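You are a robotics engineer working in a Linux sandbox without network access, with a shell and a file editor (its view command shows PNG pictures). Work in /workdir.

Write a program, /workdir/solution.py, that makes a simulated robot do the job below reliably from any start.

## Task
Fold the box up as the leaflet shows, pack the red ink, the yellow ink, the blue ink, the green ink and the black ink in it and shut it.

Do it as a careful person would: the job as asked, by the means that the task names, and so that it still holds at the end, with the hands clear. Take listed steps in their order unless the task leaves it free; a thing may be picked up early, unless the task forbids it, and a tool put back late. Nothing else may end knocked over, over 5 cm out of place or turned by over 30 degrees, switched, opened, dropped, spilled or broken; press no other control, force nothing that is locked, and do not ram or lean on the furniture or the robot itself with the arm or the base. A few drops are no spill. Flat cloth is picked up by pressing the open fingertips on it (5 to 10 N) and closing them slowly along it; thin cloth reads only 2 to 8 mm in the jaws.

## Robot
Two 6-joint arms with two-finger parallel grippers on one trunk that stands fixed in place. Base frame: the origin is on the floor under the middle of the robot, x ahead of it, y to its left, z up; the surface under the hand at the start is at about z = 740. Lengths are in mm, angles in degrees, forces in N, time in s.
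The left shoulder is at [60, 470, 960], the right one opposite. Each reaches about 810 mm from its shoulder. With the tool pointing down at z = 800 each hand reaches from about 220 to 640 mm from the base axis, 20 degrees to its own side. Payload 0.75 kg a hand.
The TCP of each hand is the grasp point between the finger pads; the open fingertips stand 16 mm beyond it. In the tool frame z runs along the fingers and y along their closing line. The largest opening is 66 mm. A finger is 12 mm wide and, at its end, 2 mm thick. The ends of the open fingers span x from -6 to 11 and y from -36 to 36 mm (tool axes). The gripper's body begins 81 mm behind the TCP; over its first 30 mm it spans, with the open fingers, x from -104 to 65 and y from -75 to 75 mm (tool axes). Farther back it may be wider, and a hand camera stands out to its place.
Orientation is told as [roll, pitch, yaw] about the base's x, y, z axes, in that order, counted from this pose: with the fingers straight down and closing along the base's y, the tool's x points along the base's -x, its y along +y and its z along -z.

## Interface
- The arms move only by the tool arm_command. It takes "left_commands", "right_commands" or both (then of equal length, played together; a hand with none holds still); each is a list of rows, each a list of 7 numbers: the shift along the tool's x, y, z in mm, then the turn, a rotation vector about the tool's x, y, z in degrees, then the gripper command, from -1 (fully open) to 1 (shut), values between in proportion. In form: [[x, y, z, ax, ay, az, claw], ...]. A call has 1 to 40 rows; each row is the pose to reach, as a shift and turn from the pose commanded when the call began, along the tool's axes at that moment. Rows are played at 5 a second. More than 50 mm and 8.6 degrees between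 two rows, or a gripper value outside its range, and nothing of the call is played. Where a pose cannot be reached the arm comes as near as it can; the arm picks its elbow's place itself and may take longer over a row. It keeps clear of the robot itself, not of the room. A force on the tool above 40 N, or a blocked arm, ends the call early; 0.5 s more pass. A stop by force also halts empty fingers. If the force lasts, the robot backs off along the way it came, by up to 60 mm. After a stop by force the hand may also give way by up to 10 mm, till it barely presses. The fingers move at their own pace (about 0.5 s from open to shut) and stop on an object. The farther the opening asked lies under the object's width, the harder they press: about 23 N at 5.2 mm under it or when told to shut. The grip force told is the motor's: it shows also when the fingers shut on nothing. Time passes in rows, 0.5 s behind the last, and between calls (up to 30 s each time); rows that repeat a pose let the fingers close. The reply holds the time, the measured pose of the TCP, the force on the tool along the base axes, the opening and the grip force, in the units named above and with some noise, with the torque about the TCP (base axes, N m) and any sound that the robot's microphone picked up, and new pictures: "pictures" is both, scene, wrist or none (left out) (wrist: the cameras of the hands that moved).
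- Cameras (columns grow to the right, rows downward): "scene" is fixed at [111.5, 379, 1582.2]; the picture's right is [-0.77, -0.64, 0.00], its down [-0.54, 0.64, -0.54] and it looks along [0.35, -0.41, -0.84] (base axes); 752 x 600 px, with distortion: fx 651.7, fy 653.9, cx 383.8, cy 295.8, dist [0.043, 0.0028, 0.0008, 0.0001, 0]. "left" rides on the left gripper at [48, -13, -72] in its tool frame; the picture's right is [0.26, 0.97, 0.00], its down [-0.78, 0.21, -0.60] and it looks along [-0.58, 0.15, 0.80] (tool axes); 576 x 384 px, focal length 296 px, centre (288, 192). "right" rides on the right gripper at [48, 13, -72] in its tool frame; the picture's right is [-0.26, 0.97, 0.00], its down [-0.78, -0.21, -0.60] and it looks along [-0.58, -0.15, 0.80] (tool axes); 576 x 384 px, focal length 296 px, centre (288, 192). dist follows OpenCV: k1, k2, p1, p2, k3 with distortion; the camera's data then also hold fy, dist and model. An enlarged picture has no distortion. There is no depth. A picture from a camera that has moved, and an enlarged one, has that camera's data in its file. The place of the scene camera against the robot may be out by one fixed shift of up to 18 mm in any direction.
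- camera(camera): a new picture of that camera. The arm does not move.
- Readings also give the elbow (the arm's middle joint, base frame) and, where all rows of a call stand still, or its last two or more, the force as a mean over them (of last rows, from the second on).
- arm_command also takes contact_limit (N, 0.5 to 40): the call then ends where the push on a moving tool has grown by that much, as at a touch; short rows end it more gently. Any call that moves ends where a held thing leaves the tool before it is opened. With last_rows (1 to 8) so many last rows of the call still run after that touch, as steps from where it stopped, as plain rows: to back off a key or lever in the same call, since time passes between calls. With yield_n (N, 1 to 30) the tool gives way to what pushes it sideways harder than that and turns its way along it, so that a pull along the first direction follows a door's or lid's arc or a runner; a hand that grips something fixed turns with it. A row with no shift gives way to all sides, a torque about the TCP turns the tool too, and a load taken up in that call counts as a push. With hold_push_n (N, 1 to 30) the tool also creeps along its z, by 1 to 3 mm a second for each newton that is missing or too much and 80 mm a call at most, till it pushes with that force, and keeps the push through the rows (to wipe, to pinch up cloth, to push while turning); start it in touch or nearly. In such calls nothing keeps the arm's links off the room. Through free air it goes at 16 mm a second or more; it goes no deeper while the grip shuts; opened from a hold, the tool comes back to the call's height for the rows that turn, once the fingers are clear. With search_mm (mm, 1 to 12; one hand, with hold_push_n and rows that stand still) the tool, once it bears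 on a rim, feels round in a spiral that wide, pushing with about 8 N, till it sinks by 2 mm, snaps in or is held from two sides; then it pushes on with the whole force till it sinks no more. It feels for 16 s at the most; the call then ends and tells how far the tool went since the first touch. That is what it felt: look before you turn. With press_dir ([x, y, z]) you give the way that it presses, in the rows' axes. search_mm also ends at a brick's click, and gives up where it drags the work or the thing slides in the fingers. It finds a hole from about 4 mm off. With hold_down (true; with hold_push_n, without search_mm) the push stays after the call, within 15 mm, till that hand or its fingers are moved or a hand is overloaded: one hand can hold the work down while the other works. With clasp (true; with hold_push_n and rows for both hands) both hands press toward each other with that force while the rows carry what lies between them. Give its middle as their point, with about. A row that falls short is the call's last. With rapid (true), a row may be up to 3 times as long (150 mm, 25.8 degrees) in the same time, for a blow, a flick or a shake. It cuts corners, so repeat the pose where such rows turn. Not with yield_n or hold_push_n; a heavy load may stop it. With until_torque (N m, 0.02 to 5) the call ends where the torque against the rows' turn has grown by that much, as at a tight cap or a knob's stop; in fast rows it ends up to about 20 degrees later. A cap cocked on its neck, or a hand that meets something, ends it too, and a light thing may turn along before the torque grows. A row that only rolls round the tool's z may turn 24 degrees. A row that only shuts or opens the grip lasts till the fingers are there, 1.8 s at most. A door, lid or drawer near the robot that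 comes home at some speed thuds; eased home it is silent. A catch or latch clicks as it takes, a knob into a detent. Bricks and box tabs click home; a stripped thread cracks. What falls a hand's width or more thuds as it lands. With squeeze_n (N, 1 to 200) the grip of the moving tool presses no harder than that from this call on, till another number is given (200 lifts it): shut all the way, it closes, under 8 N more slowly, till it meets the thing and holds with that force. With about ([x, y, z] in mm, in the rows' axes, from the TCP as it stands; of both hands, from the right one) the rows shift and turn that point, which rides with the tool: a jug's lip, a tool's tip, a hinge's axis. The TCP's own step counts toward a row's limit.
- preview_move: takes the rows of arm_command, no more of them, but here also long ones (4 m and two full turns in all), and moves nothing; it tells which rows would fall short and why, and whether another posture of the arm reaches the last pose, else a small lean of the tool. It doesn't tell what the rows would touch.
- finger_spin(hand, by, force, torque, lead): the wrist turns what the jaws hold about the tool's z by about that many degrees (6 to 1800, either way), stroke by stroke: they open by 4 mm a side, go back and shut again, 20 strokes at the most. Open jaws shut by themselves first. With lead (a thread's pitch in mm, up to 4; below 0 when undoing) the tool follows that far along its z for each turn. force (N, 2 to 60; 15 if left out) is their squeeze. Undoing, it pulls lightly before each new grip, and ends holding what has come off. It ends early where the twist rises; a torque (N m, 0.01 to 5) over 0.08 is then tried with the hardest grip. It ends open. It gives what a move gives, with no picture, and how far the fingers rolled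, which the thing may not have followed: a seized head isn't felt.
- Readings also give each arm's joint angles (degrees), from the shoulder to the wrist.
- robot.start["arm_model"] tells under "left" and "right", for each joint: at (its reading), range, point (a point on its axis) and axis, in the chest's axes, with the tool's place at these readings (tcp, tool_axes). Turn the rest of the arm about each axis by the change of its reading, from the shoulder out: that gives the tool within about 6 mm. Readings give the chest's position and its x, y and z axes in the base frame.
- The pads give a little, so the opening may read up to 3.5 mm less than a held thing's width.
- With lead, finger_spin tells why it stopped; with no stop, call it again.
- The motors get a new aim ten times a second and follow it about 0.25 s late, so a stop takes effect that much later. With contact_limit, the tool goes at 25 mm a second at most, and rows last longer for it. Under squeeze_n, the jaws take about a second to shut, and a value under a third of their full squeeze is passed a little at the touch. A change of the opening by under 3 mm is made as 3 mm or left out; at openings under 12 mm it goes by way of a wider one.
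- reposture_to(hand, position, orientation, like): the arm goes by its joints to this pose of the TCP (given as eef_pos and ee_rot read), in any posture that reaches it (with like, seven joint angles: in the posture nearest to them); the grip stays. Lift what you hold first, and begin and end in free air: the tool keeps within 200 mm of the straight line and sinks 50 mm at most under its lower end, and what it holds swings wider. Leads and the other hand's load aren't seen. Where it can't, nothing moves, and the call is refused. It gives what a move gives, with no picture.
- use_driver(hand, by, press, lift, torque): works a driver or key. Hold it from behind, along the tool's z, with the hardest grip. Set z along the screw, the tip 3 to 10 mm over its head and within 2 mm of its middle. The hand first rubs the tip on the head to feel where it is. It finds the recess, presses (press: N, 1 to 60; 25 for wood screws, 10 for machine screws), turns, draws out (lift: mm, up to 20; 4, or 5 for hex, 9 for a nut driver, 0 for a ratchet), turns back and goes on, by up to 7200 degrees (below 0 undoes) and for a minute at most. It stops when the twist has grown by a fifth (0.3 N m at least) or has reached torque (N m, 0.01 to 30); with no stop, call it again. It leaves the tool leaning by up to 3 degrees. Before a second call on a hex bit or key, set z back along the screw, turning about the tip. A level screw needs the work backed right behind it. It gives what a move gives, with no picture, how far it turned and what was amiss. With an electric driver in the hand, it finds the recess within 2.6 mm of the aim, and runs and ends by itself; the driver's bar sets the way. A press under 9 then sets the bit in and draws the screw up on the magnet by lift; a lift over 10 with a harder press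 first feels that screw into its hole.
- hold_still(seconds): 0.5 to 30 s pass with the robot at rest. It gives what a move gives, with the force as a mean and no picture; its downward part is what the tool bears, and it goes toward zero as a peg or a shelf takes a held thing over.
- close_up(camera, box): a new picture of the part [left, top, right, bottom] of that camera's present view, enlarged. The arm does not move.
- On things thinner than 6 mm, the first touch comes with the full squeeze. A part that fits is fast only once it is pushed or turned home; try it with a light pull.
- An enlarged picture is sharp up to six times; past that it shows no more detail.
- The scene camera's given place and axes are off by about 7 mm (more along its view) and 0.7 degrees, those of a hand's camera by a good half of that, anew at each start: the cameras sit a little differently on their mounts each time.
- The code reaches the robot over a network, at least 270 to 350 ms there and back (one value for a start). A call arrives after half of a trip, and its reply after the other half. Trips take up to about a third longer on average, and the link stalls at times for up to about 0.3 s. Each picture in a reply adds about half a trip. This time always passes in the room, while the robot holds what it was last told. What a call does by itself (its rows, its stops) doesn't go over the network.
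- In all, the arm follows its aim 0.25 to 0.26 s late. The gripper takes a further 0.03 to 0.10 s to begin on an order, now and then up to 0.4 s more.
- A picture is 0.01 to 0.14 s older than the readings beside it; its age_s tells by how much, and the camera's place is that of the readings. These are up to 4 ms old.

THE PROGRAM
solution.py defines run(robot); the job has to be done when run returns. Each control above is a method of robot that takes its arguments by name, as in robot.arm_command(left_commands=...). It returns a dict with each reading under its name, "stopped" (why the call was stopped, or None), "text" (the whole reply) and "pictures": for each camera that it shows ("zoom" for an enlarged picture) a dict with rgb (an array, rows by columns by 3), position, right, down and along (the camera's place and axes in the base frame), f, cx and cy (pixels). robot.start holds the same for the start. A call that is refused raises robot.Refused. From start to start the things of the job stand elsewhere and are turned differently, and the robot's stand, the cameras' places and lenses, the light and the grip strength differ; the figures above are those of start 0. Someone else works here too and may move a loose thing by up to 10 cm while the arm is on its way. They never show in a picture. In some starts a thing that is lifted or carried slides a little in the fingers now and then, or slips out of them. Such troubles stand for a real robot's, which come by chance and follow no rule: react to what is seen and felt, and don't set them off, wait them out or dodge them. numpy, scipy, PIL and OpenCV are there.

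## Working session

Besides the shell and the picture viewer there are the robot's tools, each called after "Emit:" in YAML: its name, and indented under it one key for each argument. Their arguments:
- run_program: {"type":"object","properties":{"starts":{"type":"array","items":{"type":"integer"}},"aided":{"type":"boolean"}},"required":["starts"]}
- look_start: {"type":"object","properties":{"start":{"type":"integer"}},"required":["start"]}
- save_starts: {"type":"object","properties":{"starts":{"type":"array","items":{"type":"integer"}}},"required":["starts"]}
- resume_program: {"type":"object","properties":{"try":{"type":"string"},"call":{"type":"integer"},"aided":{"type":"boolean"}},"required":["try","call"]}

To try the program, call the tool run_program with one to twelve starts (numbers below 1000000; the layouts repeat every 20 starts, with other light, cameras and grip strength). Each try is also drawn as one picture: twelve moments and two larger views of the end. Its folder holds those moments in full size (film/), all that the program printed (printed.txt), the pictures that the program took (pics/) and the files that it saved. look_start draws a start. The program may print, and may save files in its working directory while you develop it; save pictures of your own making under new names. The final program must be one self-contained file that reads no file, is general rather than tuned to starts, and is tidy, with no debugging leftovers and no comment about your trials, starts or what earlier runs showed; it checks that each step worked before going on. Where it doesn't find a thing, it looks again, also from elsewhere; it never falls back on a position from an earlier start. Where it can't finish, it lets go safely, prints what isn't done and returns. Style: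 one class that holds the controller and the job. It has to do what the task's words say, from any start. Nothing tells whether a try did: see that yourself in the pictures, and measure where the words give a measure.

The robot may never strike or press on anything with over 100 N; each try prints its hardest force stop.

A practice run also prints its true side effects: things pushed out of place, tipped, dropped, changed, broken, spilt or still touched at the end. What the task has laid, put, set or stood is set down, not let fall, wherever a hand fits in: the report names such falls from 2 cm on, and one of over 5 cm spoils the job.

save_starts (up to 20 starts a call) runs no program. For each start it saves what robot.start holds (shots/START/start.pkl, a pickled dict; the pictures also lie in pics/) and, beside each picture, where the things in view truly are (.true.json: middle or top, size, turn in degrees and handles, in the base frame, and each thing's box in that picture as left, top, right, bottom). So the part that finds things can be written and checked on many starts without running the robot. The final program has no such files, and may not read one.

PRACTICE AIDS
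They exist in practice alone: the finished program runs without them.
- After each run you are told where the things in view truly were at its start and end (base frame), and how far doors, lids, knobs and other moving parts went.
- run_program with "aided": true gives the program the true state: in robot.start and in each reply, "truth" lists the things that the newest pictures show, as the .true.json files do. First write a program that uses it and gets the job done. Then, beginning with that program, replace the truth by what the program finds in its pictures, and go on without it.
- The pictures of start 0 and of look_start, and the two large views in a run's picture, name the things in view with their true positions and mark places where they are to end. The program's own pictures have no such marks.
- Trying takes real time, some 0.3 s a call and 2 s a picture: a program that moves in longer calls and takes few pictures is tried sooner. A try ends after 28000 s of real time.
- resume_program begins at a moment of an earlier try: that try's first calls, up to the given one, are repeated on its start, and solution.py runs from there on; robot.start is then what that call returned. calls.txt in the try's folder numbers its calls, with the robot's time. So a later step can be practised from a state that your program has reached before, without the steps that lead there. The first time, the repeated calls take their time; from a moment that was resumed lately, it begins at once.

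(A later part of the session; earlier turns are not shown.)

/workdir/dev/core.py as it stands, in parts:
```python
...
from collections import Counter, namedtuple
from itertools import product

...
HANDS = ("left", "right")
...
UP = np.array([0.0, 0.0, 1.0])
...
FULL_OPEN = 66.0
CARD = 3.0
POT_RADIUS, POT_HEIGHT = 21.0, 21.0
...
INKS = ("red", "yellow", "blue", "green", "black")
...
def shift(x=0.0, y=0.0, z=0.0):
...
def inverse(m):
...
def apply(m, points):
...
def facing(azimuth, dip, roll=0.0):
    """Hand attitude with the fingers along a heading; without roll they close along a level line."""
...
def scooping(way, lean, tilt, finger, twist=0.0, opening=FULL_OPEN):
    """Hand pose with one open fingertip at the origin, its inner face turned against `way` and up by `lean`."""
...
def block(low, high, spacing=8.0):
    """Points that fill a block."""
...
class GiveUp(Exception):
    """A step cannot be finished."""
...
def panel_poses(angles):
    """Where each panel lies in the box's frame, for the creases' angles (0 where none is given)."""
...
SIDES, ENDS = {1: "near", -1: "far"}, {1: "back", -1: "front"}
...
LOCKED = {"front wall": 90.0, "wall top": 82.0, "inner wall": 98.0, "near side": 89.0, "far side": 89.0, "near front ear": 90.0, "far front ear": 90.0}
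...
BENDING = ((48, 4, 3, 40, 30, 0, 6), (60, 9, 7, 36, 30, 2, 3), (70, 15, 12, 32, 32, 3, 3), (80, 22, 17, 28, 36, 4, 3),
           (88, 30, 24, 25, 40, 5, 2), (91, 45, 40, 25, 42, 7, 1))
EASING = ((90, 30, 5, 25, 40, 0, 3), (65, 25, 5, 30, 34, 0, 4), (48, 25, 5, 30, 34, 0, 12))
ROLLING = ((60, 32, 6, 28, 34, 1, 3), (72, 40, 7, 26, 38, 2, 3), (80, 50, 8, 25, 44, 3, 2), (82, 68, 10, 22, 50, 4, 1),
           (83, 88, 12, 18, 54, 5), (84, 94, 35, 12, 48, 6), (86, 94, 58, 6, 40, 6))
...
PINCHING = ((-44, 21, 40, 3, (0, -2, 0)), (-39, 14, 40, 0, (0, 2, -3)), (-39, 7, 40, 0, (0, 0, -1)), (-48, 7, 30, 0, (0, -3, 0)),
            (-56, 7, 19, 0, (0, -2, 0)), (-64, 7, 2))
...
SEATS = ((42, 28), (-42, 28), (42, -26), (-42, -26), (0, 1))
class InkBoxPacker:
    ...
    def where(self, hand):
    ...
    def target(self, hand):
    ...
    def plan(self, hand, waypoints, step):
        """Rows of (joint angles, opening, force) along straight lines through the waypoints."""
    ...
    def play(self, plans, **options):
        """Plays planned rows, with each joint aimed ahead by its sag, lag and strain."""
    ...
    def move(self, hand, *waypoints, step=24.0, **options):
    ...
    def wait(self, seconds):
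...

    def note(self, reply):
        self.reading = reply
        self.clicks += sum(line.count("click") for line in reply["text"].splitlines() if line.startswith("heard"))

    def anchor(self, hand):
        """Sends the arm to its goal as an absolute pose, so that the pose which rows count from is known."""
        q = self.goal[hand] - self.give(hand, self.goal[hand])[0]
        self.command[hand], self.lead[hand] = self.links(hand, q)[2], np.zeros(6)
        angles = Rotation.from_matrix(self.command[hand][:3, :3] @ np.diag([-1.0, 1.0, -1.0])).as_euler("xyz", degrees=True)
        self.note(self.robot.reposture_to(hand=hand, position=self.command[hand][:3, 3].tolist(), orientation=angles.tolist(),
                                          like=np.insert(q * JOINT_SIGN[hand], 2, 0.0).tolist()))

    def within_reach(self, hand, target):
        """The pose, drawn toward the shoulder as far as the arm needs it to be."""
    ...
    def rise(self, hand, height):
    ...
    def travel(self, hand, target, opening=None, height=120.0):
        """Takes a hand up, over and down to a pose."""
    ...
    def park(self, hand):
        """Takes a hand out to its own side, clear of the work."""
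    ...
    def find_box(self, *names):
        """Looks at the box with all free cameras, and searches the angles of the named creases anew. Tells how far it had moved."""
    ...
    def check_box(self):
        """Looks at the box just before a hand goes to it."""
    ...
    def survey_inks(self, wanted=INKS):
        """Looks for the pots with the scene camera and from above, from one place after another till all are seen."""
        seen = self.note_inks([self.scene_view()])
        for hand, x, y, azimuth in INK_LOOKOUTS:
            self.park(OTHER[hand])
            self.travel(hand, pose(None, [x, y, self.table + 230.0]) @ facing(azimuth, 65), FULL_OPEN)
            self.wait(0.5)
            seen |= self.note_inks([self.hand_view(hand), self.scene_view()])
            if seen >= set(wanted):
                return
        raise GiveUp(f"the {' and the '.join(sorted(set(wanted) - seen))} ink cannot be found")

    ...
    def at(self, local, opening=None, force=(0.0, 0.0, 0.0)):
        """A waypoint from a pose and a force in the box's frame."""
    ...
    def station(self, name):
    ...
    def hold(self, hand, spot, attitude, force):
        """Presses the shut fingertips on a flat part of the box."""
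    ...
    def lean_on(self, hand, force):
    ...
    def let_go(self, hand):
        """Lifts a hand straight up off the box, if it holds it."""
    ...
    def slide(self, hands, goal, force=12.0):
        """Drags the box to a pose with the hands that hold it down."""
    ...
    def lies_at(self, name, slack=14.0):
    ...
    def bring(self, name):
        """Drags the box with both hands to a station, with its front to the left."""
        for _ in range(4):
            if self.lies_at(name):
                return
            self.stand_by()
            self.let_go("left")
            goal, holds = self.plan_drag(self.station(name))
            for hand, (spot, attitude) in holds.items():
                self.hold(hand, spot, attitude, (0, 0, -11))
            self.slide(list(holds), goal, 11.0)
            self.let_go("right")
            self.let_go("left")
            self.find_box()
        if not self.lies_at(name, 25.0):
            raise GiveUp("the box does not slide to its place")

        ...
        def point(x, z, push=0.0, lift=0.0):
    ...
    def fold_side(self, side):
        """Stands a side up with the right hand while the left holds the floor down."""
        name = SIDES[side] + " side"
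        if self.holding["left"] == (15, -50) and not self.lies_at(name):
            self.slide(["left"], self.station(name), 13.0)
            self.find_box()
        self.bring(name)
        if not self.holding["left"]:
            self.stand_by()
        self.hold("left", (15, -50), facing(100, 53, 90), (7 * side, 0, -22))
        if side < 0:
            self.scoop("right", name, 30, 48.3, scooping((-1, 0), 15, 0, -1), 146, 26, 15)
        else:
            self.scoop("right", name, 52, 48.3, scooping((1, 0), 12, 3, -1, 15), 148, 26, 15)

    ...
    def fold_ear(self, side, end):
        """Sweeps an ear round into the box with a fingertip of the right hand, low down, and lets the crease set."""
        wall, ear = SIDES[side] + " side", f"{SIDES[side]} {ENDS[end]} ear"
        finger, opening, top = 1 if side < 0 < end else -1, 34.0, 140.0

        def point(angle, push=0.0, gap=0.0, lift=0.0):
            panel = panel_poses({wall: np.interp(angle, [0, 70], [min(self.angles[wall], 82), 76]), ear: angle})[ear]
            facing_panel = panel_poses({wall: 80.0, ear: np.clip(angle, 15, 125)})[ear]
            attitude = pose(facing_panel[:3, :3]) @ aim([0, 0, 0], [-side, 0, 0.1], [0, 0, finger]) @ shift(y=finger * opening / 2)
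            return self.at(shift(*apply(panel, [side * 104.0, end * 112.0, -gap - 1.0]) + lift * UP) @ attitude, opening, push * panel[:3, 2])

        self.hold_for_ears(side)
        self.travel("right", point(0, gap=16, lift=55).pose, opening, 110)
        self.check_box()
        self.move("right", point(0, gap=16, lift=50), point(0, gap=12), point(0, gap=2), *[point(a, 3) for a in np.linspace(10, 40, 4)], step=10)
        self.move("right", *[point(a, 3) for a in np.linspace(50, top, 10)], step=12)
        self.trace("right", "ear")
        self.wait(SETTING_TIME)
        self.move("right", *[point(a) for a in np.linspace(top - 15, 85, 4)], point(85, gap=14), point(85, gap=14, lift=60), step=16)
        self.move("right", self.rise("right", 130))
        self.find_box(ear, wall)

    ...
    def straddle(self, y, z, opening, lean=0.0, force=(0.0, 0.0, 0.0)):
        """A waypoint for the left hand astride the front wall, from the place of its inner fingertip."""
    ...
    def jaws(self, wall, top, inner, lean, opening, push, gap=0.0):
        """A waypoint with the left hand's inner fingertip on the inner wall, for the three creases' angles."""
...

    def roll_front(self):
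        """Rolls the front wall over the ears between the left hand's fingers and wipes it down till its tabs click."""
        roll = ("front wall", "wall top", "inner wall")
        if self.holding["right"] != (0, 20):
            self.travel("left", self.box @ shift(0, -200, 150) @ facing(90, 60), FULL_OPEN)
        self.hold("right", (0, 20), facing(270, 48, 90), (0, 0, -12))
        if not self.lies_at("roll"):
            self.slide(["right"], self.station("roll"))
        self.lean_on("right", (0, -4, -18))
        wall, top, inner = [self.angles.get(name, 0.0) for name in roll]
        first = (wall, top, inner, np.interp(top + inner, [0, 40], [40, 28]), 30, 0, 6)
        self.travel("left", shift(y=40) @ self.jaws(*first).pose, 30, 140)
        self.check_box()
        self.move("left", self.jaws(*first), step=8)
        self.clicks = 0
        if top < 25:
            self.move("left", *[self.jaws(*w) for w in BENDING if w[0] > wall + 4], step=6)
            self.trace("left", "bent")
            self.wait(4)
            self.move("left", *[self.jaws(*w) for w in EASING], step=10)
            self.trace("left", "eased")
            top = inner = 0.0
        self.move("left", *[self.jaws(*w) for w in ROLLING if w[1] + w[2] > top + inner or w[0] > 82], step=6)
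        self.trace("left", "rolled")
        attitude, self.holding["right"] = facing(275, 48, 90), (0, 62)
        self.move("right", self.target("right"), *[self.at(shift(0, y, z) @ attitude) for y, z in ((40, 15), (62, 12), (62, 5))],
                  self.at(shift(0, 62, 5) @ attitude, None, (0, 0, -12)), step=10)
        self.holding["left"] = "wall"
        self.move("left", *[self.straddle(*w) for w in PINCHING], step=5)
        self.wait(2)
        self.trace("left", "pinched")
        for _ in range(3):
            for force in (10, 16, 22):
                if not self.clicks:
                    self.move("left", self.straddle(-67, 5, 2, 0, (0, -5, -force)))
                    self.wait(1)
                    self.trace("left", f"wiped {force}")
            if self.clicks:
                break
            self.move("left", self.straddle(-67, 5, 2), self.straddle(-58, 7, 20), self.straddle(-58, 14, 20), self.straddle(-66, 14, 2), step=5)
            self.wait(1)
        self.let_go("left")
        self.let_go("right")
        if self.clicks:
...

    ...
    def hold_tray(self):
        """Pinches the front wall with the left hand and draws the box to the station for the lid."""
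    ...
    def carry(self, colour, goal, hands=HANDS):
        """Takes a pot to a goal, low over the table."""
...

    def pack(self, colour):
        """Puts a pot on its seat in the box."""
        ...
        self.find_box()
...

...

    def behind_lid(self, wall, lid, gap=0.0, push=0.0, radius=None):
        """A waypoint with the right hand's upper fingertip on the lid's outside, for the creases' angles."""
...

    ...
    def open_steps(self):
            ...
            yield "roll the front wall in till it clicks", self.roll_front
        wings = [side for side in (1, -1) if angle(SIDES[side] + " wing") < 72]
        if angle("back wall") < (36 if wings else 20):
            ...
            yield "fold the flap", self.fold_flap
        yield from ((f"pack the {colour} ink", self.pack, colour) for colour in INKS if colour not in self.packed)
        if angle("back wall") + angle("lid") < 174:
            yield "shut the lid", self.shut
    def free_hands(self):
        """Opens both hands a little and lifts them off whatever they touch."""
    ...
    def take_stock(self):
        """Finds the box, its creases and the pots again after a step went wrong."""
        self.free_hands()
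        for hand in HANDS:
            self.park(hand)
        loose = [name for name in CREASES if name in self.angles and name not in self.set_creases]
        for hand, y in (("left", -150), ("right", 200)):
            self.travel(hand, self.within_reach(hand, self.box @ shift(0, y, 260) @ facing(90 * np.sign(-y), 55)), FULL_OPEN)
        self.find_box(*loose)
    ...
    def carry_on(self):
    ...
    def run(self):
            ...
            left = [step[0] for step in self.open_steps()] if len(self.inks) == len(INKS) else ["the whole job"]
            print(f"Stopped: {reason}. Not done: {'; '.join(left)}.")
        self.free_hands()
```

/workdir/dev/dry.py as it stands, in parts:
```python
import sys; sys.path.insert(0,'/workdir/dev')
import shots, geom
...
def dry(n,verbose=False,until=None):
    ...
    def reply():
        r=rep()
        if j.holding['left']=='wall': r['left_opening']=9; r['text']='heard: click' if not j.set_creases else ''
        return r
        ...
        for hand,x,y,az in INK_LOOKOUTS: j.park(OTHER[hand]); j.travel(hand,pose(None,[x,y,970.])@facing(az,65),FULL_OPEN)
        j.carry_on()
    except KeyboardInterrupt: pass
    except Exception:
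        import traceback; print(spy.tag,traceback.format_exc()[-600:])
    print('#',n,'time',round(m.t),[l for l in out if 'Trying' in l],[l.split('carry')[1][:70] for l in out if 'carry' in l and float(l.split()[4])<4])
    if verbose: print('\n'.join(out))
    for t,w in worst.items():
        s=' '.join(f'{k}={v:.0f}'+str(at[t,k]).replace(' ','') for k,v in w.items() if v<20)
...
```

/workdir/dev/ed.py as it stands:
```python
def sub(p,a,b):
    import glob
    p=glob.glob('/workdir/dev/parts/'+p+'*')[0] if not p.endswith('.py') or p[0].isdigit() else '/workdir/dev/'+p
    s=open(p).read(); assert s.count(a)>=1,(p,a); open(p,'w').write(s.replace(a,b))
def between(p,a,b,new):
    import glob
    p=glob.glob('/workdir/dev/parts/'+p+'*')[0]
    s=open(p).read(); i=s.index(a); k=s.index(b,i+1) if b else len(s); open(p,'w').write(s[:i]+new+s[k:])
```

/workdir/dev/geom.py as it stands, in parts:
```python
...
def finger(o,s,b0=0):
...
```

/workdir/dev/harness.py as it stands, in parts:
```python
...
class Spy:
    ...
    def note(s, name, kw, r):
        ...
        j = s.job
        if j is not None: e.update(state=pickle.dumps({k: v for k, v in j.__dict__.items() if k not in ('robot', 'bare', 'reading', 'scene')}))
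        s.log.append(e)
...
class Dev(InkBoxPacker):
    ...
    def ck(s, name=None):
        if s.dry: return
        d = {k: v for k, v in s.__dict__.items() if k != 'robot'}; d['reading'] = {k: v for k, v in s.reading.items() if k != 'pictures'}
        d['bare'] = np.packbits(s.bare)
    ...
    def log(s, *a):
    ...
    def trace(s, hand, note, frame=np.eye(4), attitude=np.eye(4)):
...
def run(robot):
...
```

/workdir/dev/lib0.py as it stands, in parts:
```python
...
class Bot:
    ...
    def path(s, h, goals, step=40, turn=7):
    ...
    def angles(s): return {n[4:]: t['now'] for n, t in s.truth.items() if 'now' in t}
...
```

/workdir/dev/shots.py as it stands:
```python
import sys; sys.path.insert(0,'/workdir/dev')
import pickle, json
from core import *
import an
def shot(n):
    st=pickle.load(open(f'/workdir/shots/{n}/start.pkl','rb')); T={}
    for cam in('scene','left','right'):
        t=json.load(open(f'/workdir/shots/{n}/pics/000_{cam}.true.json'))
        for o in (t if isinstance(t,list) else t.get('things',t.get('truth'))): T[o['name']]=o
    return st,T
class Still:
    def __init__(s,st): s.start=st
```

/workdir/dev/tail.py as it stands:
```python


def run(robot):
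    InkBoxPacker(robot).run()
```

```bash
cd /workdir/dev; cp -r parts parts_v2; cat > /tmp/e.py <<'EOF'
import sys; sys.path.insert(0,'/workdir/dev')
from ed import *
# clicks
between('10','    def note(self, reply):','    def anchor(','''    def note(self, reply):
        """Keeps a reply's readings, and takes the tray as locked once its tabs are heard to click."""
        self.reading = reply
        clicks = sum(line.count("click") for line in reply["text"].splitlines() if line.startswith("heard"))
        if clicks and self.holding["left"] == "wall":
            self.clicks, self.set_creases = self.clicks + clicks, set(LOCKED)
            self.angles.update(LOCKED)

''')
between('60','    def roll_front(self):',None,'''    def roll_front(self):
        """Rolls the front wall over the ears between the left hand's fingers and wipes it down till its tabs click."""
        roll = ("front wall", "wall top", "inner wall")
        if self.holding["right"] != (0, 20):
            self.travel("left", self.box @ shift(0, -200, 150) @ facing(90, 60), FULL_OPEN)
        self.hold("right", (0, 20), facing(270, 48, 90), (0, 0, -12))
        if not self.lies_at("roll"):
            self.slide(["right"], self.station("roll"))
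        self.lean_on("right", (0, -4, -18))
        wall, top, inner = [self.angles.get(name, 0.0) for name in roll] if self.angles["front wall"] < 80 else (82.0, 68.0, 10.0)
        first = (wall, top, inner, np.interp(top + inner, [0, 40], [40, 28]), 30, 0, 6)
        self.travel("left", shift(y=40) @ self.jaws(*first).pose, 30, 140)
        self.check_box()
        self.move("left", self.jaws(*first), step=8)
        if top < 25:
            self.move("left", *[self.jaws(*w) for w in BENDING if w[0] > wall + 4], step=6)
            self.trace("left", "bent")
            self.wait(4)
            self.move("left", *[self.jaws(*w) for w in EASING], step=10)
            self.trace("left", "eased")
            top = inner = 0.0
        self.move("left", *[self.jaws(*w) for w in ROLLING if w[1] + w[2] > top + inner or w[0] > 82], step=6)
        self.trace("left", "rolled")
        attitude, self.holding["right"] = facing(275, 48, 90), (0, 62)
        self.move("right", self.target("right"), *[self.at(shift(0, y, z) @ attitude) for y, z in ((40, 15), (62, 12), (62, 5))],
                  self.at(shift(0, 62, 5) @ attitude, None, (0, 0, -9)), step=10)
        self.wipe_tabs_home()
        self.let_go("left")
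        self.let_go("right")
        self.find_box(*roll[:1 if self.clicks else 3])
        if self.angles["front wall"] < 80:
            self.clicks, self.set_creases = 0, set()

    def wipe_tabs_home(self):
        """Pinches the rolled wall and wipes its inner side down, harder each time, till both tabs have clicked."""
        self.holding["left"], grasp = "wall", [self.straddle(*w) for w in PINCHING]
        for _ in range(4):
            with suppress(Stopped):
                self.move("left", *grasp, step=5)
                self.lean_on("right", (0, 0, -3))
                self.wait(1)
                self.trace("left", "pinched")
                for force in (10, 16, 22):
                    if self.clicks < 2:
                        self.move("left", self.straddle(-67, 5, 2, 0, (0, -5, -force)))
                        self.wait(1)
                        self.trace("left", f"wiped {force}")
            if self.clicks < 2:
                self.move("left", self.straddle(-67, 5, 2), self.straddle(-58, 7, 20), self.straddle(-58, 14, 20), step=5)
            if self.clicks >= 2:
                return
            grasp = [self.straddle(-66, 14, 2)]
''')
sub('00','from itertools import product','from contextlib import suppress\nfrom itertools import product')
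# ears
sub('60','''shift(*apply(panel, [side * 104.0, end * 112.0, -gap - 1.0]) + lift * UP) @ attitude''','''shift(*apply(panel, [side * (104.0 + lift), end * 112.0, -gap - 1.0])) @ attitude''')
sub('60','point(0, gap=16, lift=55).pose','point(0, gap=20, lift=60).pose')
sub('60','point(0, gap=16, lift=50), point(0, gap=12), point(0, gap=2)','point(0, gap=20, lift=50), point(0, gap=18, lift=5), point(0, gap=2)')
sub('60','scooping((1, 0), 12, 3, -1, 15), 148,','scooping((1, 0), 12, 3, -1, 15), 145,')
# drag
sub('50','self.hold(hand, spot, attitude, (0, 0, -11))\n            self.slide(list(holds), goal, 11.0)','self.hold(hand, spot, attitude, (0, 0, -11))\n            self.slide(list(holds), goal, 14.0)')
# lookouts
sub('45','facing(azimuth, 65), FULL_OPEN)','facing(azimuth, 70), FULL_OPEN)')
sub('90','''(("left", -150), ("right", 200))''','''(("left", -170), ("right", 200))''')
sub('90','shift(0, y, 260) @ facing(90 * np.sign(-y), 55)','shift(0, y, 245) @ facing(90 * np.sign(-y), 80)')
between('90','        wings = [side','        yield from ((f"pack the','''        if angle("lid") < 25:
            wings = [side for side in (1, -1) if angle(SIDES[side] + " wing") < 72]
            if angle("back wall") < (36 if wings else 20):
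                yield "raise the back wall", self.raise_lid
            yield from ((f"fold the {SIDES[side]} wing in", self.fold_wing, side) for side in wings)
            if angle("flap") < 55:
                yield "fold the flap", self.fold_flap
''')
sub('90','''        self.free_hands()
''' if 0 else '''            print(f"Stopped: {reason}. Not done: {'; '.join(left)}.")
        self.free_hands()''','''            print(f"Stopped: {reason}. Not done: {'; '.join(left)}.")
        self.free_hands()
        for hand in HANDS:
            with suppress(GiveUp, self.robot.Refused):
                self.park(hand)''')
# seats
between('70','    def pack(self, colour):',None,'''    def seat(self, colour):
        """The place in the box nearest to a pot's own at which it clears the pots that are in."""
        own = np.array([*SEATS[INKS.index(colour)], CARD])
        places = block((-56, -34, CARD), (56, 40, CARD), 2.0)
        cost = np.linalg.norm(places - own, axis=1)
        for other in self.packed:
            cost += 4.0 * np.maximum(2 * POT_RADIUS + 6 - np.linalg.norm(apply(self.box, places) - self.inks[other], axis=1), 0)
        return apply(self.box, places[cost.argmin()])

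    def pack(self, colour):
        """Puts a pot on its seat in the box."""
        if self.holding["left"]:
            self.park("right")
            self.hold_tray()
            self.let_go("left")
            self.travel("left", self.box @ shift(0, -70, 130) @ facing(90, 65), FULL_OPEN)
        before = self.box
        self.find_box()
        self.inks.update({other: apply(self.box @ inverse(before), self.inks[other]) for other in self.packed})
        seat = self.seat(colour)
        self.carry(colour, seat)
        self.log("packed", colour, self.inks[colour] - seat)
        if np.linalg.norm(self.inks[colour] - seat) < (10.0 if len(self.packed) < 4 else 20.0):
            self.packed.add(colour)
''')
between('75','    def behind_lid(',None,'''    def behind_lid(self, wall, lid, gap=0.0, push=0.0, stance=None):
        """A waypoint with the right hand's upper fingertip behind the lid; a stance gives its distance from the crease, its dip and opening."""
        radius, dip, opening = stance or [np.interp(wall + lid, [42, 96, 154], row) for row in ((116, 75, 48), (22, 35, 47), (36, 60, 64))]
        panel = panel_poses({"back wall": wall, "lid": lid})["lid"]
        tip = apply(panel, [0, 119.5 + radius, -gap - 1.0])
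        return self.at(shift(*tip) @ facing(270, dip, 90) @ shift(y=-opening / 2), opening, push * panel[:3, 2])

    def in_front(self, y, z, push=0.0):
        """A waypoint with the left hand's fingertips side by side, pointing at the box's front."""
        return self.at(shift(0, y, z) @ facing(90, 36, 0), 50.0, (0, push, 0))

    def lid_slope(self):
        """How far the lid has turned from lying flat on the table; 180 is shut."""
        return self.angles.get("back wall", 0.0) + self.angles.get("lid", 0.0)

    def set_ajar(self):
        """Pushes the back wall upright and the lid most of the way over with the right hand, while the left backs the box."""
        wall, lid = self.angles["back wall"], min(self.angles["lid"], 56.0)
        stance = (25, 35, 36) if lid > 25 else None
        start = self.behind_lid(wall, lid, 25 if stance else 16, stance=stance or (170, 22, 36))
        self.travel("left", self.in_front(-115, 60).pose, 50.0)
        self.park("right")
        self.travel("right", start.pose, start.opening)
        self.check_box()
        if self.lid_slope() < 150:
            self.move("left", self.in_front(-88, 38), self.in_front(-76.5, 38), step=10)
        self.move("right", self.behind_lid(wall, lid, 10, 0, stance), self.behind_lid(min(wall + 6, 88), lid, 0, 0, stance), step=12)
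        upright = max(lid, 8.0)
        self.move("right", *[self.behind_lid(*w, 0, 0, stance) for w in np.linspace((min(wall + 12, 88), lid), (88, upright), 8)], step=16)
        self.trace("right", "up")
        self.move("right", *[self.behind_lid(88, a, 0, 3) for a in np.linspace(upright, 65, 6)[1:]], step=8)
        self.trace("right", "ajar")
        self.angles.update({"back wall": 87.0, "lid": max(self.lid_slope() - 87.0, 63.0)})

    def lift_flap(self):
        """Lifts a flap that hangs outside the front wall, and the lid with it, on the left hand's lower finger."""
        def spatula(y, z):
            return self.at(shift(0, y, z) @ facing(90, 24, -90) @ shift(y=-FULL_OPEN / 2), FULL_OPEN)

        self.travel("left", spatula(-125, 50).pose, FULL_OPEN)
        self.move("left", spatula(-112, 22), spatula(-80, 22), step=12)
        self.move("left", spatula(-77, 30), spatula(-76, 56), spatula(-70, 82), step=5)
        self.trace("left", "lifted")
        self.wait(2)
        self.move("left", spatula(-125, 82), step=12)
        self.travel("left", self.in_front(-115, 70).pose, 50.0)
        self.find_box("lid", "flap")

    def tuck_flap(self):
        """Bends the flap of the ajar lid in with the left hand and follows it down behind the front wall. Tells whether it went in."""
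        def on_flap(lid, flap, gap=0.0, push=0.0):
            _, y, z = apply(panel_poses({"back wall": 87.0, "lid": lid, "flap": flap})["flap"], [0, 284.0, -gap - 2.0])
            return self.in_front(y, max(z, 57.0), push)

        lid, flap = self.lid_slope() - 87.0, np.clip(self.angles["flap"], 50, 80)
        self.move("left", self.in_front(-105, 55), self.in_front(-110, 90), on_flap(lid, flap, 16), on_flap(lid, flap, 2), step=14)
        self.trace("left", "at flap")
        self.move("left", on_flap(lid + 1, 90, 0, 4), on_flap(lid + 3, 112, 0, 5), step=4)
        self.trace("left", "bent")
        for y, z, lower in ((-53, 68, 70), (-57, 55, 79)):
            z = min(z, self.target("left")[2, 3] - self.table)
            self.play({"left": self.plan("left", [self.in_front(y, z, 4)], 4), "right": self.plan("right", [self.behind_lid(88, lower, 0, 3)], 4)})
            self.trace("left", f"tuck {lower}")
        height = self.where("left")[2, 3] - self.table
        self.move("left", self.in_front(-105, 88), step=10)
        self.trace("left", "off")
        self.angles.update({"back wall": 87.0, "lid": 80.0, "flap": 90.0})
        self.find_box("flap")
        return height < 65.0 and self.angles["flap"] > 72.0

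    def shut(self):
        """Sets the lid ajar, tucks its flap in and presses it down."""
        if not self.lies_at("lid", 35.0) and self.lid_slope() < 125:
            self.hold_tray()
        self.set_ajar()
        self.find_box()
        for _ in range(3):
            if self.lid_slope() > 160:
                self.lift_flap()
            if self.tuck_flap():
                break
            self.move("right", self.behind_lid(88, 62), step=6)
            self.angles["flap"] = 65.0
            self.find_box("lid", "flap")
        else:
            raise GiveUp("the flap does not go in")
        self.move("right", self.behind_lid(88, 90, 0, 9), step=4)
        self.trace("right", "down")
        self.wait(5)
        self.move("right", *[self.behind_lid(88, 90, gap, 0, (48, 47, FULL_OPEN)) for gap in (0, 0, 15)], self.rise("right", 140))
        self.move("left", self.in_front(-130, 130))
        self.wait(3)
        self.angles.update({"back wall": 88.0, "lid": 92.0, "flap": 88.0})
        self.find_box("lid")
''')
sub('90','angle("back wall") + angle("lid") < 174','self.lid_slope() < 174')
EOF
python /tmp/e.py; python build.py dev; python - <<'EOF'
import sys; sys.path.insert(0,'/workdir/dev')
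from core import *
np.set_printoptions(precision=2,suppress=True)
for roll in (90,-90):
    M=facing(90,24,roll); print(roll,'x',M[:3,0],'y',M[:3,1])
M=facing(270,35,90); print(M[:3,:3])
EOF
grep -n "clicks\|find_box" dry.py
```

```text
90 x [-1.  0. -0.] y [-0.    0.41  0.91]
-90 x [ 1. -0. -0.] y [-0.   -0.41 -0.91]
[[ 1.   -0.   -0.  ]
 [-0.   -0.57 -0.82]
 [-0.    0.82 -0.57]]
16:    def find_box(*names):
20:            elif k=='front wall' and j.clicks: j.angles[k]=90
23:    j.find_box=find_box; j.look_at_pot=lambda hand,c,grip:(j.travel(hand, j.raised(hand, grip @ shift(z=-75), 75), FULL_OPEN, 80),0)[1]; j.has_pot=lambda h:True
```

```bash
cd /workdir/dev; python - <<'EOF'
from ed import *
sub('dry.py',"r['text']='heard: click' if not j.set_creases else ''","r['text']='heard: click, click' if not j.set_creases else ''")
sub('dry.py',"            elif k=='front wall' and j.clicks","            elif k=='flap' and j.angles.get('lid',0)>70: j.angles[k]=90\n            elif k=='front wall' and j.clicks")
sub('dry.py',"        j.carry_on()\n","""        j.carry_on()
        if 'x' in sys.argv:
            spy.tag='again'; j.angles.update({'back wall':52,'lid':51,'flap':64}); j.park('left'); j.park('right'); j.set_ajar(); print([j.goal[h].round() for h in HANDS])
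            spy.tag='lift'; j.lift_flap(); print(j.goal['left'].round())
            spy.tag='stock'
            for hand, y in (("left", -170), ("right", 200)): j.park(hand); j.travel(hand, j.within_reach(hand, j.box @ shift(0, y, 245) @ facing(90 * np.sign(-y), 80)), FULL_OPEN)
""")
EOF
python dry.py "[11,17]" x
```

```text
[array([-45.,  42., 100., -99.,  36., 132.]), array([ 31.,  28., 118.,  79.,  36., -37.])]
[-41.  34. 108. -95.  38. 131.]
# 11 time 1202 [] [' green left -0.5 [403. 196. 747.] [407.2 -53.8 750. ] [ 0.3 -0.2 -0.9]', ' black left 0.0 [490. 200. 747.] [366.  -81.1 750. ] [ 0.3 -0.2 -0.9]']
    stand the near side up hands=19[33,44,26]
    fold the near front ear in hands=16[56,-92,23]
    raise the back wall rlow=20[0,261,13]
[array([-45.,  42., 100., -99.,  36., 132.]), array([ 31.,  28., 118.,  79.,  36., -37.])]
[-41.  34. 108. -95.  38. 131.]
# 17 time 1275 [] [' black left -0.3 [568.   2. 747.] [366.  -81.1 750. ] [ 0.4 -0.3 -0.9]']
    cal rdq=13[83,63,106]
    stand the near side up hands=19[33,44,26]
    fold the near front ear in hands=16[56,-92,23]
    raise the back wall rlow=20[0,261,13]
```

```bash
cd /workdir/dev; python build.py dev 47_0 628
```

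```text
resume 047_start0 call 628
```

Emit:
resume_program:
  try: "047_start0"
  call: 628
  aided: true

```text
start 0: the program crashed; ended at 1208 s after 0 calls; force stops 0; side effects: none; picture: runs/048_start0/film.png
truly, at the start (base frame, mm): box middle [421.0, -100.0, 741.0], turned 155.0 degrees; red ink middle [296.0, 247.0, 750.0], turned -162.0 degrees; box inside top [421.0, -102.0, 743.0], turned 155.0 degrees; yellow ink middle [378.0, 156.0, 750.0], turned 130.0 degrees; blue ink middle [463.0, 159.0, 750.0], turned -46.0 degrees; green ink middle [456.0, 235.0, 750.0], turned 123.0 degrees; black ink middle [619.0, 200.0, 750.0], turned -156.0 degrees; box right side middle [317.0, -50.0, 741.0], turned to 0.0 degrees (shut 90.0, open 0.0); box right back ear middle [276.0, -137.0, 741.0], turned to 0.0 degrees (shut 90.0, open 0.0); box right front ear middle [359.0, 37.0, 741.0], turned to -0.0 degrees (shut 90.0, open 0.0); box back wall middle [380.0, -187.0, 741.0], turned to -0.0 degrees (shut 90.0, open 0.0); box right lid wing middle [245.0, -226.0, 741.0], turned to 0.0 degrees (shut 90.0, open 0.0); box front wall middle [463.0, -14.0, 741.0], turned to -0.0 degrees (shut 90.0, open 0.0); box lid middle [341.0, -268.0, 741.0], turned to -0.0 degrees (shut 90.0, open 0.0); box wall top middle [474.0, 11.0, 741.0], turned to -0.0 degrees (shut 90.0, open 0.0); box inner wall middle [486.0, 35.0, 741.0], turned to -0.0 degrees (shut 90.0, open 0.0)
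truly, at the end (base frame, mm): box middle [373.0, -75.0, 741.0], turned -178.0 degrees; red ink middle [328.0, -108.0, 753.0], turned -175.0 degrees; box inside top [373.0, -77.0, 743.0], turned -178.0 degrees; yellow ink middle [414.0, -103.0, 753.0], turned 169.0 degrees; blue ink middle [329.0, -47.0, 753.0], turned -101.0 degrees; green ink middle [418.0, -46.0, 753.0], turned 65.0 degrees; black ink middle [372.0, -77.0, 753.0], turned 169.0 degrees; box wall top middle [371.0, -7.0, 790.0], turned to 78.2 degrees (shut 90.0, open 0.0); box inner wall middle [371.0, -10.0, 767.0], turned to 100.7 degrees (shut 90.0, open 0.0); box front wall middle [371.0, -3.0, 766.0], turned to 89.5 degrees (shut 90.0, open 0.0); box right side middle [281.0, -78.0, 766.0], turned to 88.8 degrees (shut 90.0, open 0.0); box right back ear middle [310.0, -148.0, 766.0], turned to 83.8 degrees (shut 90.0, open 0.0); box left side middle [465.0, -72.0, 766.0], turned to 88.8 degrees (shut 90.0, open 0.0); box left back ear middle [440.0, -144.0, 766.0], turned to 84.5 degrees (shut 90.0, open 0.0); box back wall middle [376.0, -168.0, 752.0], turned to 25.9 degrees (shut 90.0, open 0.0); box lid middle [378.0, -250.0, 792.0], turned to 0.1 degrees (shut 90.0, open 0.0)
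truly, parts that move: box right side turns from 90 (shut) to 0 (open) degrees: 0 at the start, 0 to 141.8 on the way, 88.8 at the end; box right back ear turns from 90 (shut) to 0 (open) degrees: 0 at the start, -15.6 to 142.1 on the way, 83.8 at the end; box right front ear turns from 90 (shut) to 0 (open) degrees: -0 at the start, -15.7 to 143.2 on the way, 89.6 at the end; box back wall turns from 90 (shut) to 0 (open) degrees: -0 at the start, -0.5 to 26 on the way, 25.9 at the end; box right lid wing turns from 90 (shut) to 0 (open) degrees: 0 at the start, 0 to 144.8 on the way, 86.3 at the end; box front wall turns from 90 (shut) to 0 (open) degrees: -0 at the start, -0.1 to 92.3 on the way, 89.5 at the end; box lid turns from 90 (shut) to 0 (open) degrees: -0 at the start, -11.6 to 11.7 on the way, 0.1 at the end; box wall top turns from 90 (shut) to 0 (open) degrees: -0 at the start, -0.3 to 80.4 on the way, 78.2 at the end
Traceback (most recent call last):
  File "solution.py", line 1777, in run
    try: experiment(job)
         ~~~~~~~~~~^^^^^
  File "solution.py", line 1785, in experiment
    s.run()
    ~~~~~^^
  File "solution.py", line 1684, in run
    self.work()
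    ~~~~~~~~~^^
  File "solution.py", line 1674, in carry_on
    self.begin(what)
    ~~~~~~~~~~^^^^^^
  File "solution.py", line 1728, in begin
    s.robot.tag = what; s.ck(); print('==', s.robot.n, 't%.0f' % s.reading['time_s'], what)
                        ~~~~^^
  File "solution.py", line 1726, in ck
    pickle.dump((s.robot.n, d, s.robot.truth), open(f'ck_{name or s.robot.n}.pkl', 'wb'))
    ~~~~~~~~~~~^^^^^^^^^^^^^^^^^^^^^^^^^^^^^^^^^^^^^^^^^^^^^^^^^^^^^^^^^^^^^^^^^^^^^^^^^^
_pickle.PicklingError: Can't pickle <class '<run_path>.Dev'>: import of module '<run_path>' failed

Traceback (most recent call last):
  File "solution.py", line 1781, in run
    pickle.dump((job.robot.log, job.robot.fits), open('log.pkl', 'wb')); job.ck('end'); print('END t%.0f' % job.reading['time_s'], job.robot.n)
                                                                         ~~~~~~^^^^^^^
  File "solution.py", line 1726, in ck
    pickle.dump((s.robot.n, d, s.robot.truth), open(f'ck_{name or s.robot.n}.pkl', 'wb'))
    ~~~~~~~~~~~^^^^^^^^^^^^^^^^^^^^^^^^^^^^^^^^^^^^^^^^^^^^^^^^^^^^^^^^^^^^^^^^^^^^^^^^^^
_pickle.PicklingError: Can't pickle <class '<run_path>.Dev'>: import of module '<run_path>' failed
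```

```bash
cd /workdir/dev; sed -i "s/d = {k: v for k, v in s.__dict__.items() if k != 'robot'}/d = {k: v for k, v in s.__dict__.items() if k != 'robot' and not callable(v)}/; s/if k not in ('robot', 'bare', 'reading', 'scene')}/if k not in ('robot', 'bare', 'reading', 'scene') and not callable(v)}/" harness.py; python build.py dev 47_0 628
```

```text
resume 047_start0 call 628
```

Emit:
resume_program:
  try: "047_start0"
  call: 628
  aided: true

```text
start 0: the program ran to its end; ended at 1291 s after 47 calls; force stops 0; side effects: none; picture: runs/049_start0/film.png
truly, at the start (base frame, mm): box middle [421.0, -100.0, 741.0], turned 155.0 degrees; red ink middle [296.0, 247.0, 750.0], turned -162.0 degrees; box inside top [421.0, -102.0, 743.0], turned 155.0 degrees; yellow ink middle [378.0, 156.0, 750.0], turned 130.0 degrees; blue ink middle [463.0, 159.0, 750.0], turned -46.0 degrees; green ink middle [456.0, 235.0, 750.0], turned 123.0 degrees; black ink middle [619.0, 200.0, 750.0], turned -156.0 degrees; box right side middle [317.0, -50.0, 741.0], turned to 0.0 degrees (shut 90.0, open 0.0); box right back ear middle [276.0, -137.0, 741.0], turned to 0.0 degrees (shut 90.0, open 0.0); box right front ear middle [359.0, 37.0, 741.0], turned to -0.0 degrees (shut 90.0, open 0.0); box back wall middle [380.0, -187.0, 741.0], turned to -0.0 degrees (shut 90.0, open 0.0); box right lid wing middle [245.0, -226.0, 741.0], turned to 0.0 degrees (shut 90.0, open 0.0); box front wall middle [463.0, -14.0, 741.0], turned to -0.0 degrees (shut 90.0, open 0.0); box lid middle [341.0, -268.0, 741.0], turned to -0.0 degrees (shut 90.0, open 0.0); box wall top middle [474.0, 11.0, 741.0], turned to -0.0 degrees (shut 90.0, open 0.0);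 box inner wall middle [486.0, 35.0, 741.0], turned to -0.0 degrees (shut 90.0, open 0.0)
truly, at the end (base frame, mm): box middle [374.0, -73.0, 741.0], turned -178.0 degrees; box back wall middle [376.0, -145.0, 766.0], turned to 87.4 degrees (shut 90.0, open 0.0); box right back ear middle [312.0, -143.0, 766.0], turned to 89.4 degrees (shut 90.0, open 0.0); box lid middle [374.0, -80.0, 788.0], turned to 94.1 degrees (shut 90.0, open 0.0); box right lid wing middle [287.0, -80.0, 769.0], turned to 87.8 degrees (shut 90.0, open 0.0); box right side middle [283.0, -75.0, 766.0], turned to 89.7 degrees (shut 90.0, open 0.0); box left lid wing middle [462.0, -75.0, 769.0], turned to 87.8 degrees (shut 90.0, open 0.0)
truly, parts that move: box right side turns from 90 (shut) to 0 (open) degrees: 0 at the start, 0 to 89.7 on the way, 89.7 at the end; box right back ear turns from 90 (shut) to 0 (open) degrees: 0 at the start, 0 to 90.8 on the way, 89.4 at the end; box right front ear turns from 90 (shut) to 0 (open) degrees: -0 at the start, -0 to 89.6 on the way, 89.6 at the end; box back wall turns from 90 (shut) to 0 (open) degrees: -0 at the start, -0 to 90.5 on the way, 87.4 at the end; box right lid wing turns from 90 (shut) to 0 (open) degrees: 0 at the start, 0 to 87.8 on the way, 87.8 at the end; box front wall turns from 90 (shut) to 0 (open) degrees: -0 at the start, -0 to 89.6 on the way, 89.6 at the end; box lid turns from 90 (shut) to 0 (open) degrees: -0 at the start, -0 to 94.5 on the way, 94.1 at the end; box wall top turns from 90 (shut) to 0 (open) degrees: -0 at the start, -0 to 78.2 on the way, 77.5 at the end
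== 628 t1208 shut the lid
   637 see q0.96 (367 -79 181)  e(0 -1 -1)  | ns=89 nbe=84 nfe=90 bw=26 nW=86 fw=90 wt=78 iw=101 flap=72 fW=87 fbe=84 fs=89 ffe=90
   640 up [  1  85 100] F [7 4 3] bw=89 lid=7 d(-0 1 1) op60/0
   641 ajar [-1 52 52] F [6 5 6] nbe=90 lid=62 fbe=90 d(-0 2 -0) op64/1
   645 see q0.94 (368 -80 181)  e(-1 -2 -0)  | 
   646 at flap [ -1 -75  94] F [ 6 -7  4]  d(1 2 0) op50/0
   647 bent [ -1 -55  73] F [  7 -11   3] lid=66 flap=116 d(1 2 0) op50/0
   648 tuck 70 [ -3 -54  69] F [-2 -1  3] lid=71 flap=119 d(1 2 0) op50/0
   649 tuck 79 [  1 -59  55] F [ 0 -2  3] lid=81 flap=116 d(-0 2 0) op50/0
   650 off [   0 -104   86] F [-6  7 -6] flap=92 d(-0 -0 0) op50/0
   654 see q0.94 (368 -78 181) flap:104 e(0 -1 -0) flap+11 | 
   655 down [ 0 49 29] F [4 3 9] lid=94 flap=86 d(-0 1 0) op64/2
   663 see q0.91 (368 -77 181) lid:94 e(0 -1 -1) fbe-12 | 
END t1291 675
```

```bash
cd /workdir; ./pr 49
```

```text
== 628 t1208 shut the lid
   637 see q0.96 (367 -79 181)  e(0 -1 -1)  | ns=89 nbe=84 nfe=90 bw=26 nW=86 fw=90 wt=78 iw=101 flap=72 fW=87 fbe=84 fs=89 ffe=90
   640 up [  1  85 100] F [7 4 3] bw=89 lid=7 d(-0 1 1) op60/0
   641 ajar [-1 52 52] F [6 5 6] nbe=90 lid=62 fbe=90 d(-0 2 -0) op64/1
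   645 see q0.94 (368 -80 181)  e(-1 -2 -0)  | 
   646 at flap [ -1 -75  94] F [ 6 -7  4]  d(1 2 0) op50/0
   647 bent [ -1 -55  73] F [  7 -11   3] lid=66 flap=116 d(1 2 0) op50/0
   648 tuck 70 [ -3 -54  69] F [-2 -1  3] lid=71 flap=119 d(1 2 0) op50/0
   649 tuck 79 [  1 -59  55] F [ 0 -2  3] lid=81 flap=116 d(-0 2 0) op50/0
   650 off [   0 -104   86] F [-6  7 -6] flap=92 d(-0 -0 0) op50/0
   654 see q0.94 (368 -78 181) flap:104 e(0 -1 -0) flap+11 | 
   655 down [ 0 49 29] F [4 3 9] lid=94 flap=86 d(-0 1 0) op64/2
   663 see q0.91 (368 -77 181) lid:94 e(0 -1 -1) fbe-12 | 
END t1291 675
```

```bash
cd /workdir/dev; cat > xs.py <<'EOF'
def experiment(s):
    real = s.tuck_flap; n = [0]
    def fake():
        n[0] += 1
        if n[0] == 1:
            s.move("left", s.in_front(-115, 60), s.in_front(-115, 90)); return True
        return real()
    s.tuck_flap = fake; s.work = s.carry_on; s.run()
EOF
python build.py xs.py 47_0 628
```

```text
resume 047_start0 call 628
```

Emit:
resume_program:
  try: "047_start0"
  call: 628
  aided: true

```text
start 0: the program ran to its end; ended at 1341 s after 75 calls; force stops 0; side effects: none; picture: runs/050_start0/film.png
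truly, at the start (base frame, mm): box middle [421.0, -100.0, 741.0], turned 155.0 degrees; red ink middle [296.0, 247.0, 750.0], turned -162.0 degrees; box inside top [421.0, -102.0, 743.0], turned 155.0 degrees; yellow ink middle [378.0, 156.0, 750.0], turned 130.0 degrees; blue ink middle [463.0, 159.0, 750.0], turned -46.0 degrees; green ink middle [456.0, 235.0, 750.0], turned 123.0 degrees; black ink middle [619.0, 200.0, 750.0], turned -156.0 degrees; box right side middle [317.0, -50.0, 741.0], turned to 0.0 degrees (shut 90.0, open 0.0); box right back ear middle [276.0, -137.0, 741.0], turned to 0.0 degrees (shut 90.0, open 0.0); box right front ear middle [359.0, 37.0, 741.0], turned to -0.0 degrees (shut 90.0, open 0.0); box back wall middle [380.0, -187.0, 741.0], turned to -0.0 degrees (shut 90.0, open 0.0); box right lid wing middle [245.0, -226.0, 741.0], turned to 0.0 degrees (shut 90.0, open 0.0); box front wall middle [463.0, -14.0, 741.0], turned to -0.0 degrees (shut 90.0, open 0.0); box lid middle [341.0, -268.0, 741.0], turned to -0.0 degrees (shut 90.0, open 0.0); box wall top middle [474.0, 11.0, 741.0], turned to -0.0 degrees (shut 90.0, open 0.0); box inner wall middle [486.0, 35.0, 741.0], turned to -0.0 degrees (shut 90.0, open 0.0)
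truly, at the end (base frame, mm): box middle [377.0, -63.0, 741.0], turned -178.0 degrees; box back wall middle [379.0, -135.0, 766.0], turned to 87.5 degrees (shut 90.0, open 0.0); box right back ear middle [315.0, -133.0, 766.0], turned to 89.5 degrees (shut 90.0, open 0.0); box left back ear middle [444.0, -129.0, 766.0], turned to 89.5 degrees (shut 90.0, open 0.0); box lid middle [377.0, -70.0, 787.0], turned to 94.4 degrees (shut 90.0, open 0.0); box right lid wing middle [290.0, -70.0, 769.0], turned to 87.8 degrees (shut 90.0, open 0.0); box right side middle [285.0, -65.0, 766.0], turned to 89.6 degrees (shut 90.0, open 0.0)
truly, parts that move: box right side turns from 90 (shut) to 0 (open) degrees: 0 at the start, 0 to 89.6 on the way, 89.6 at the end; box right back ear turns from 90 (shut) to 0 (open) degrees: 0 at the start, 0 to 90.2 on the way, 89.5 at the end; box right front ear turns from 90 (shut) to 0 (open) degrees: -0 at the start, -0 to 89.6 on the way, 89.6 at the end; box back wall turns from 90 (shut) to 0 (open) degrees: -0 at the start, -0 to 90.6 on the way, 87.5 at the end; box right lid wing turns from 90 (shut) to 0 (open) degrees: 0 at the start, 0 to 87.8 on the way, 87.8 at the end; box front wall turns from 90 (shut) to 0 (open) degrees: -0 at the start, -0 to 89.6 on the way, 89.6 at the end; box lid turns from 90 (shut) to 0 (open) degrees: -0 at the start, -0 to 94.4 on the way, 94.4 at the end; box wall top turns from 90 (shut) to 0 (open) degrees: -0 at the start, -0 to 78.2 on the way, 77.2 at the end
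== 628 t1208 shut the lid
   637 see q0.96 (367 -79 181)  e(-0 -1 -1)  | ns=89 nbe=84 nfe=90 bw=26 nW=86 fw=90 wt=78 iw=101 flap=72 fW=87 fbe=84 fs=89 ffe=90
   640 up [  2  85 100] F [6 3 3] bw=89 lid=6 d(-0 1 1) op60/0
   641 ajar [ 0 52 52] F [5 4 6] nbe=90 lid=62 fbe=90 d(0 2 1) op64/1
   645 see q0.95 (368 -80 181)  e(-0 -1 -1)  | 
   647 down [ 0 49 34] F [10 10 18] lid=85 flap=40 d(-1 0 1) op64/3
   655 VISION q0.85 (368 -72 181) lid:46 e(1 1 -1) bw+8 lid-10 flap+24 | nbe=87 bw=62 lid=56 flap=58 fbe=87
== 655 t1256 shut the lid
   665 VISION q0.96 (369 -70 181)  e(-0 -1 -1) fbe+22 | bw=52 lid=50
   668 up [ 1 67 54] F [6 5 6] bw=81 lid=61 d(-1 1 1) op36/1
   669 ajar [ 3 53 50] F [6 5 5] bw=85 lid=72 d(-1 0 1) op63/1
   673 VISION q0.90 (370 -69 181)  e(-0 -1 -1) fbe+19 | 
   674 at flap [ -3 -81  86] F [ 5 -7  4]  d(0 1 1) op50/0
   675 bent [ -2 -56  64] F [  6 -11   4] flap=109 d(0 1 1) op50/0
   676 tuck 70 [ -3 -55  63] F [  5 -10   4] lid=76 flap=112 d(0 1 1) op50/0
   677 tuck 79 [ -2 -59  56] F [-2 -1  3] lid=82 d(0 2 1) op50/0
   678 off [  -2 -106   86] F [-6  8 -6] flap=92 d(0 1 1) op50/0
   682 VISION q0.95 (371 -69 181) flap:104 e(0 -2 -1) flap+11 fbe+19 | 
   683 down [ 2 48 29] F [ 6  5 12] nbe=90 bw=88 lid=94 flap=86 fbe=90 d(-0 2 1) op64/2
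   691 VISION q0.91 (371 -67 181) lid:95 e(0 -1 -1) fbe+19 | 
END t1341 703
```

```bash
cd /workdir/dev; cat > xs.py <<'EOF'
def experiment(s):
    s.set_ajar(); s.find_box()
    s.move("left", s.in_front(-115, 60), s.in_front(-115, 90))
    s.move("right", s.behind_lid(88, 90, 0, 9), step=4); s.trace("right", "forced"); s.wait(28)
    s.move("right", *[s.behind_lid(88, 90, gap, 0, (48, 47, FULL_OPEN)) for gap in (0, 0, 15)], s.rise("right", 140)); s.wait(3); s.trace("right", "released")
    s.angles.update({"back wall": 88.0, "lid": 92.0, "flap": 88.0}); s.find_box("lid")
    s.work = s.carry_on; s.run()
EOF
python build.py xs.py 47_0 628
```

```text
resume 047_start0 call 628
```

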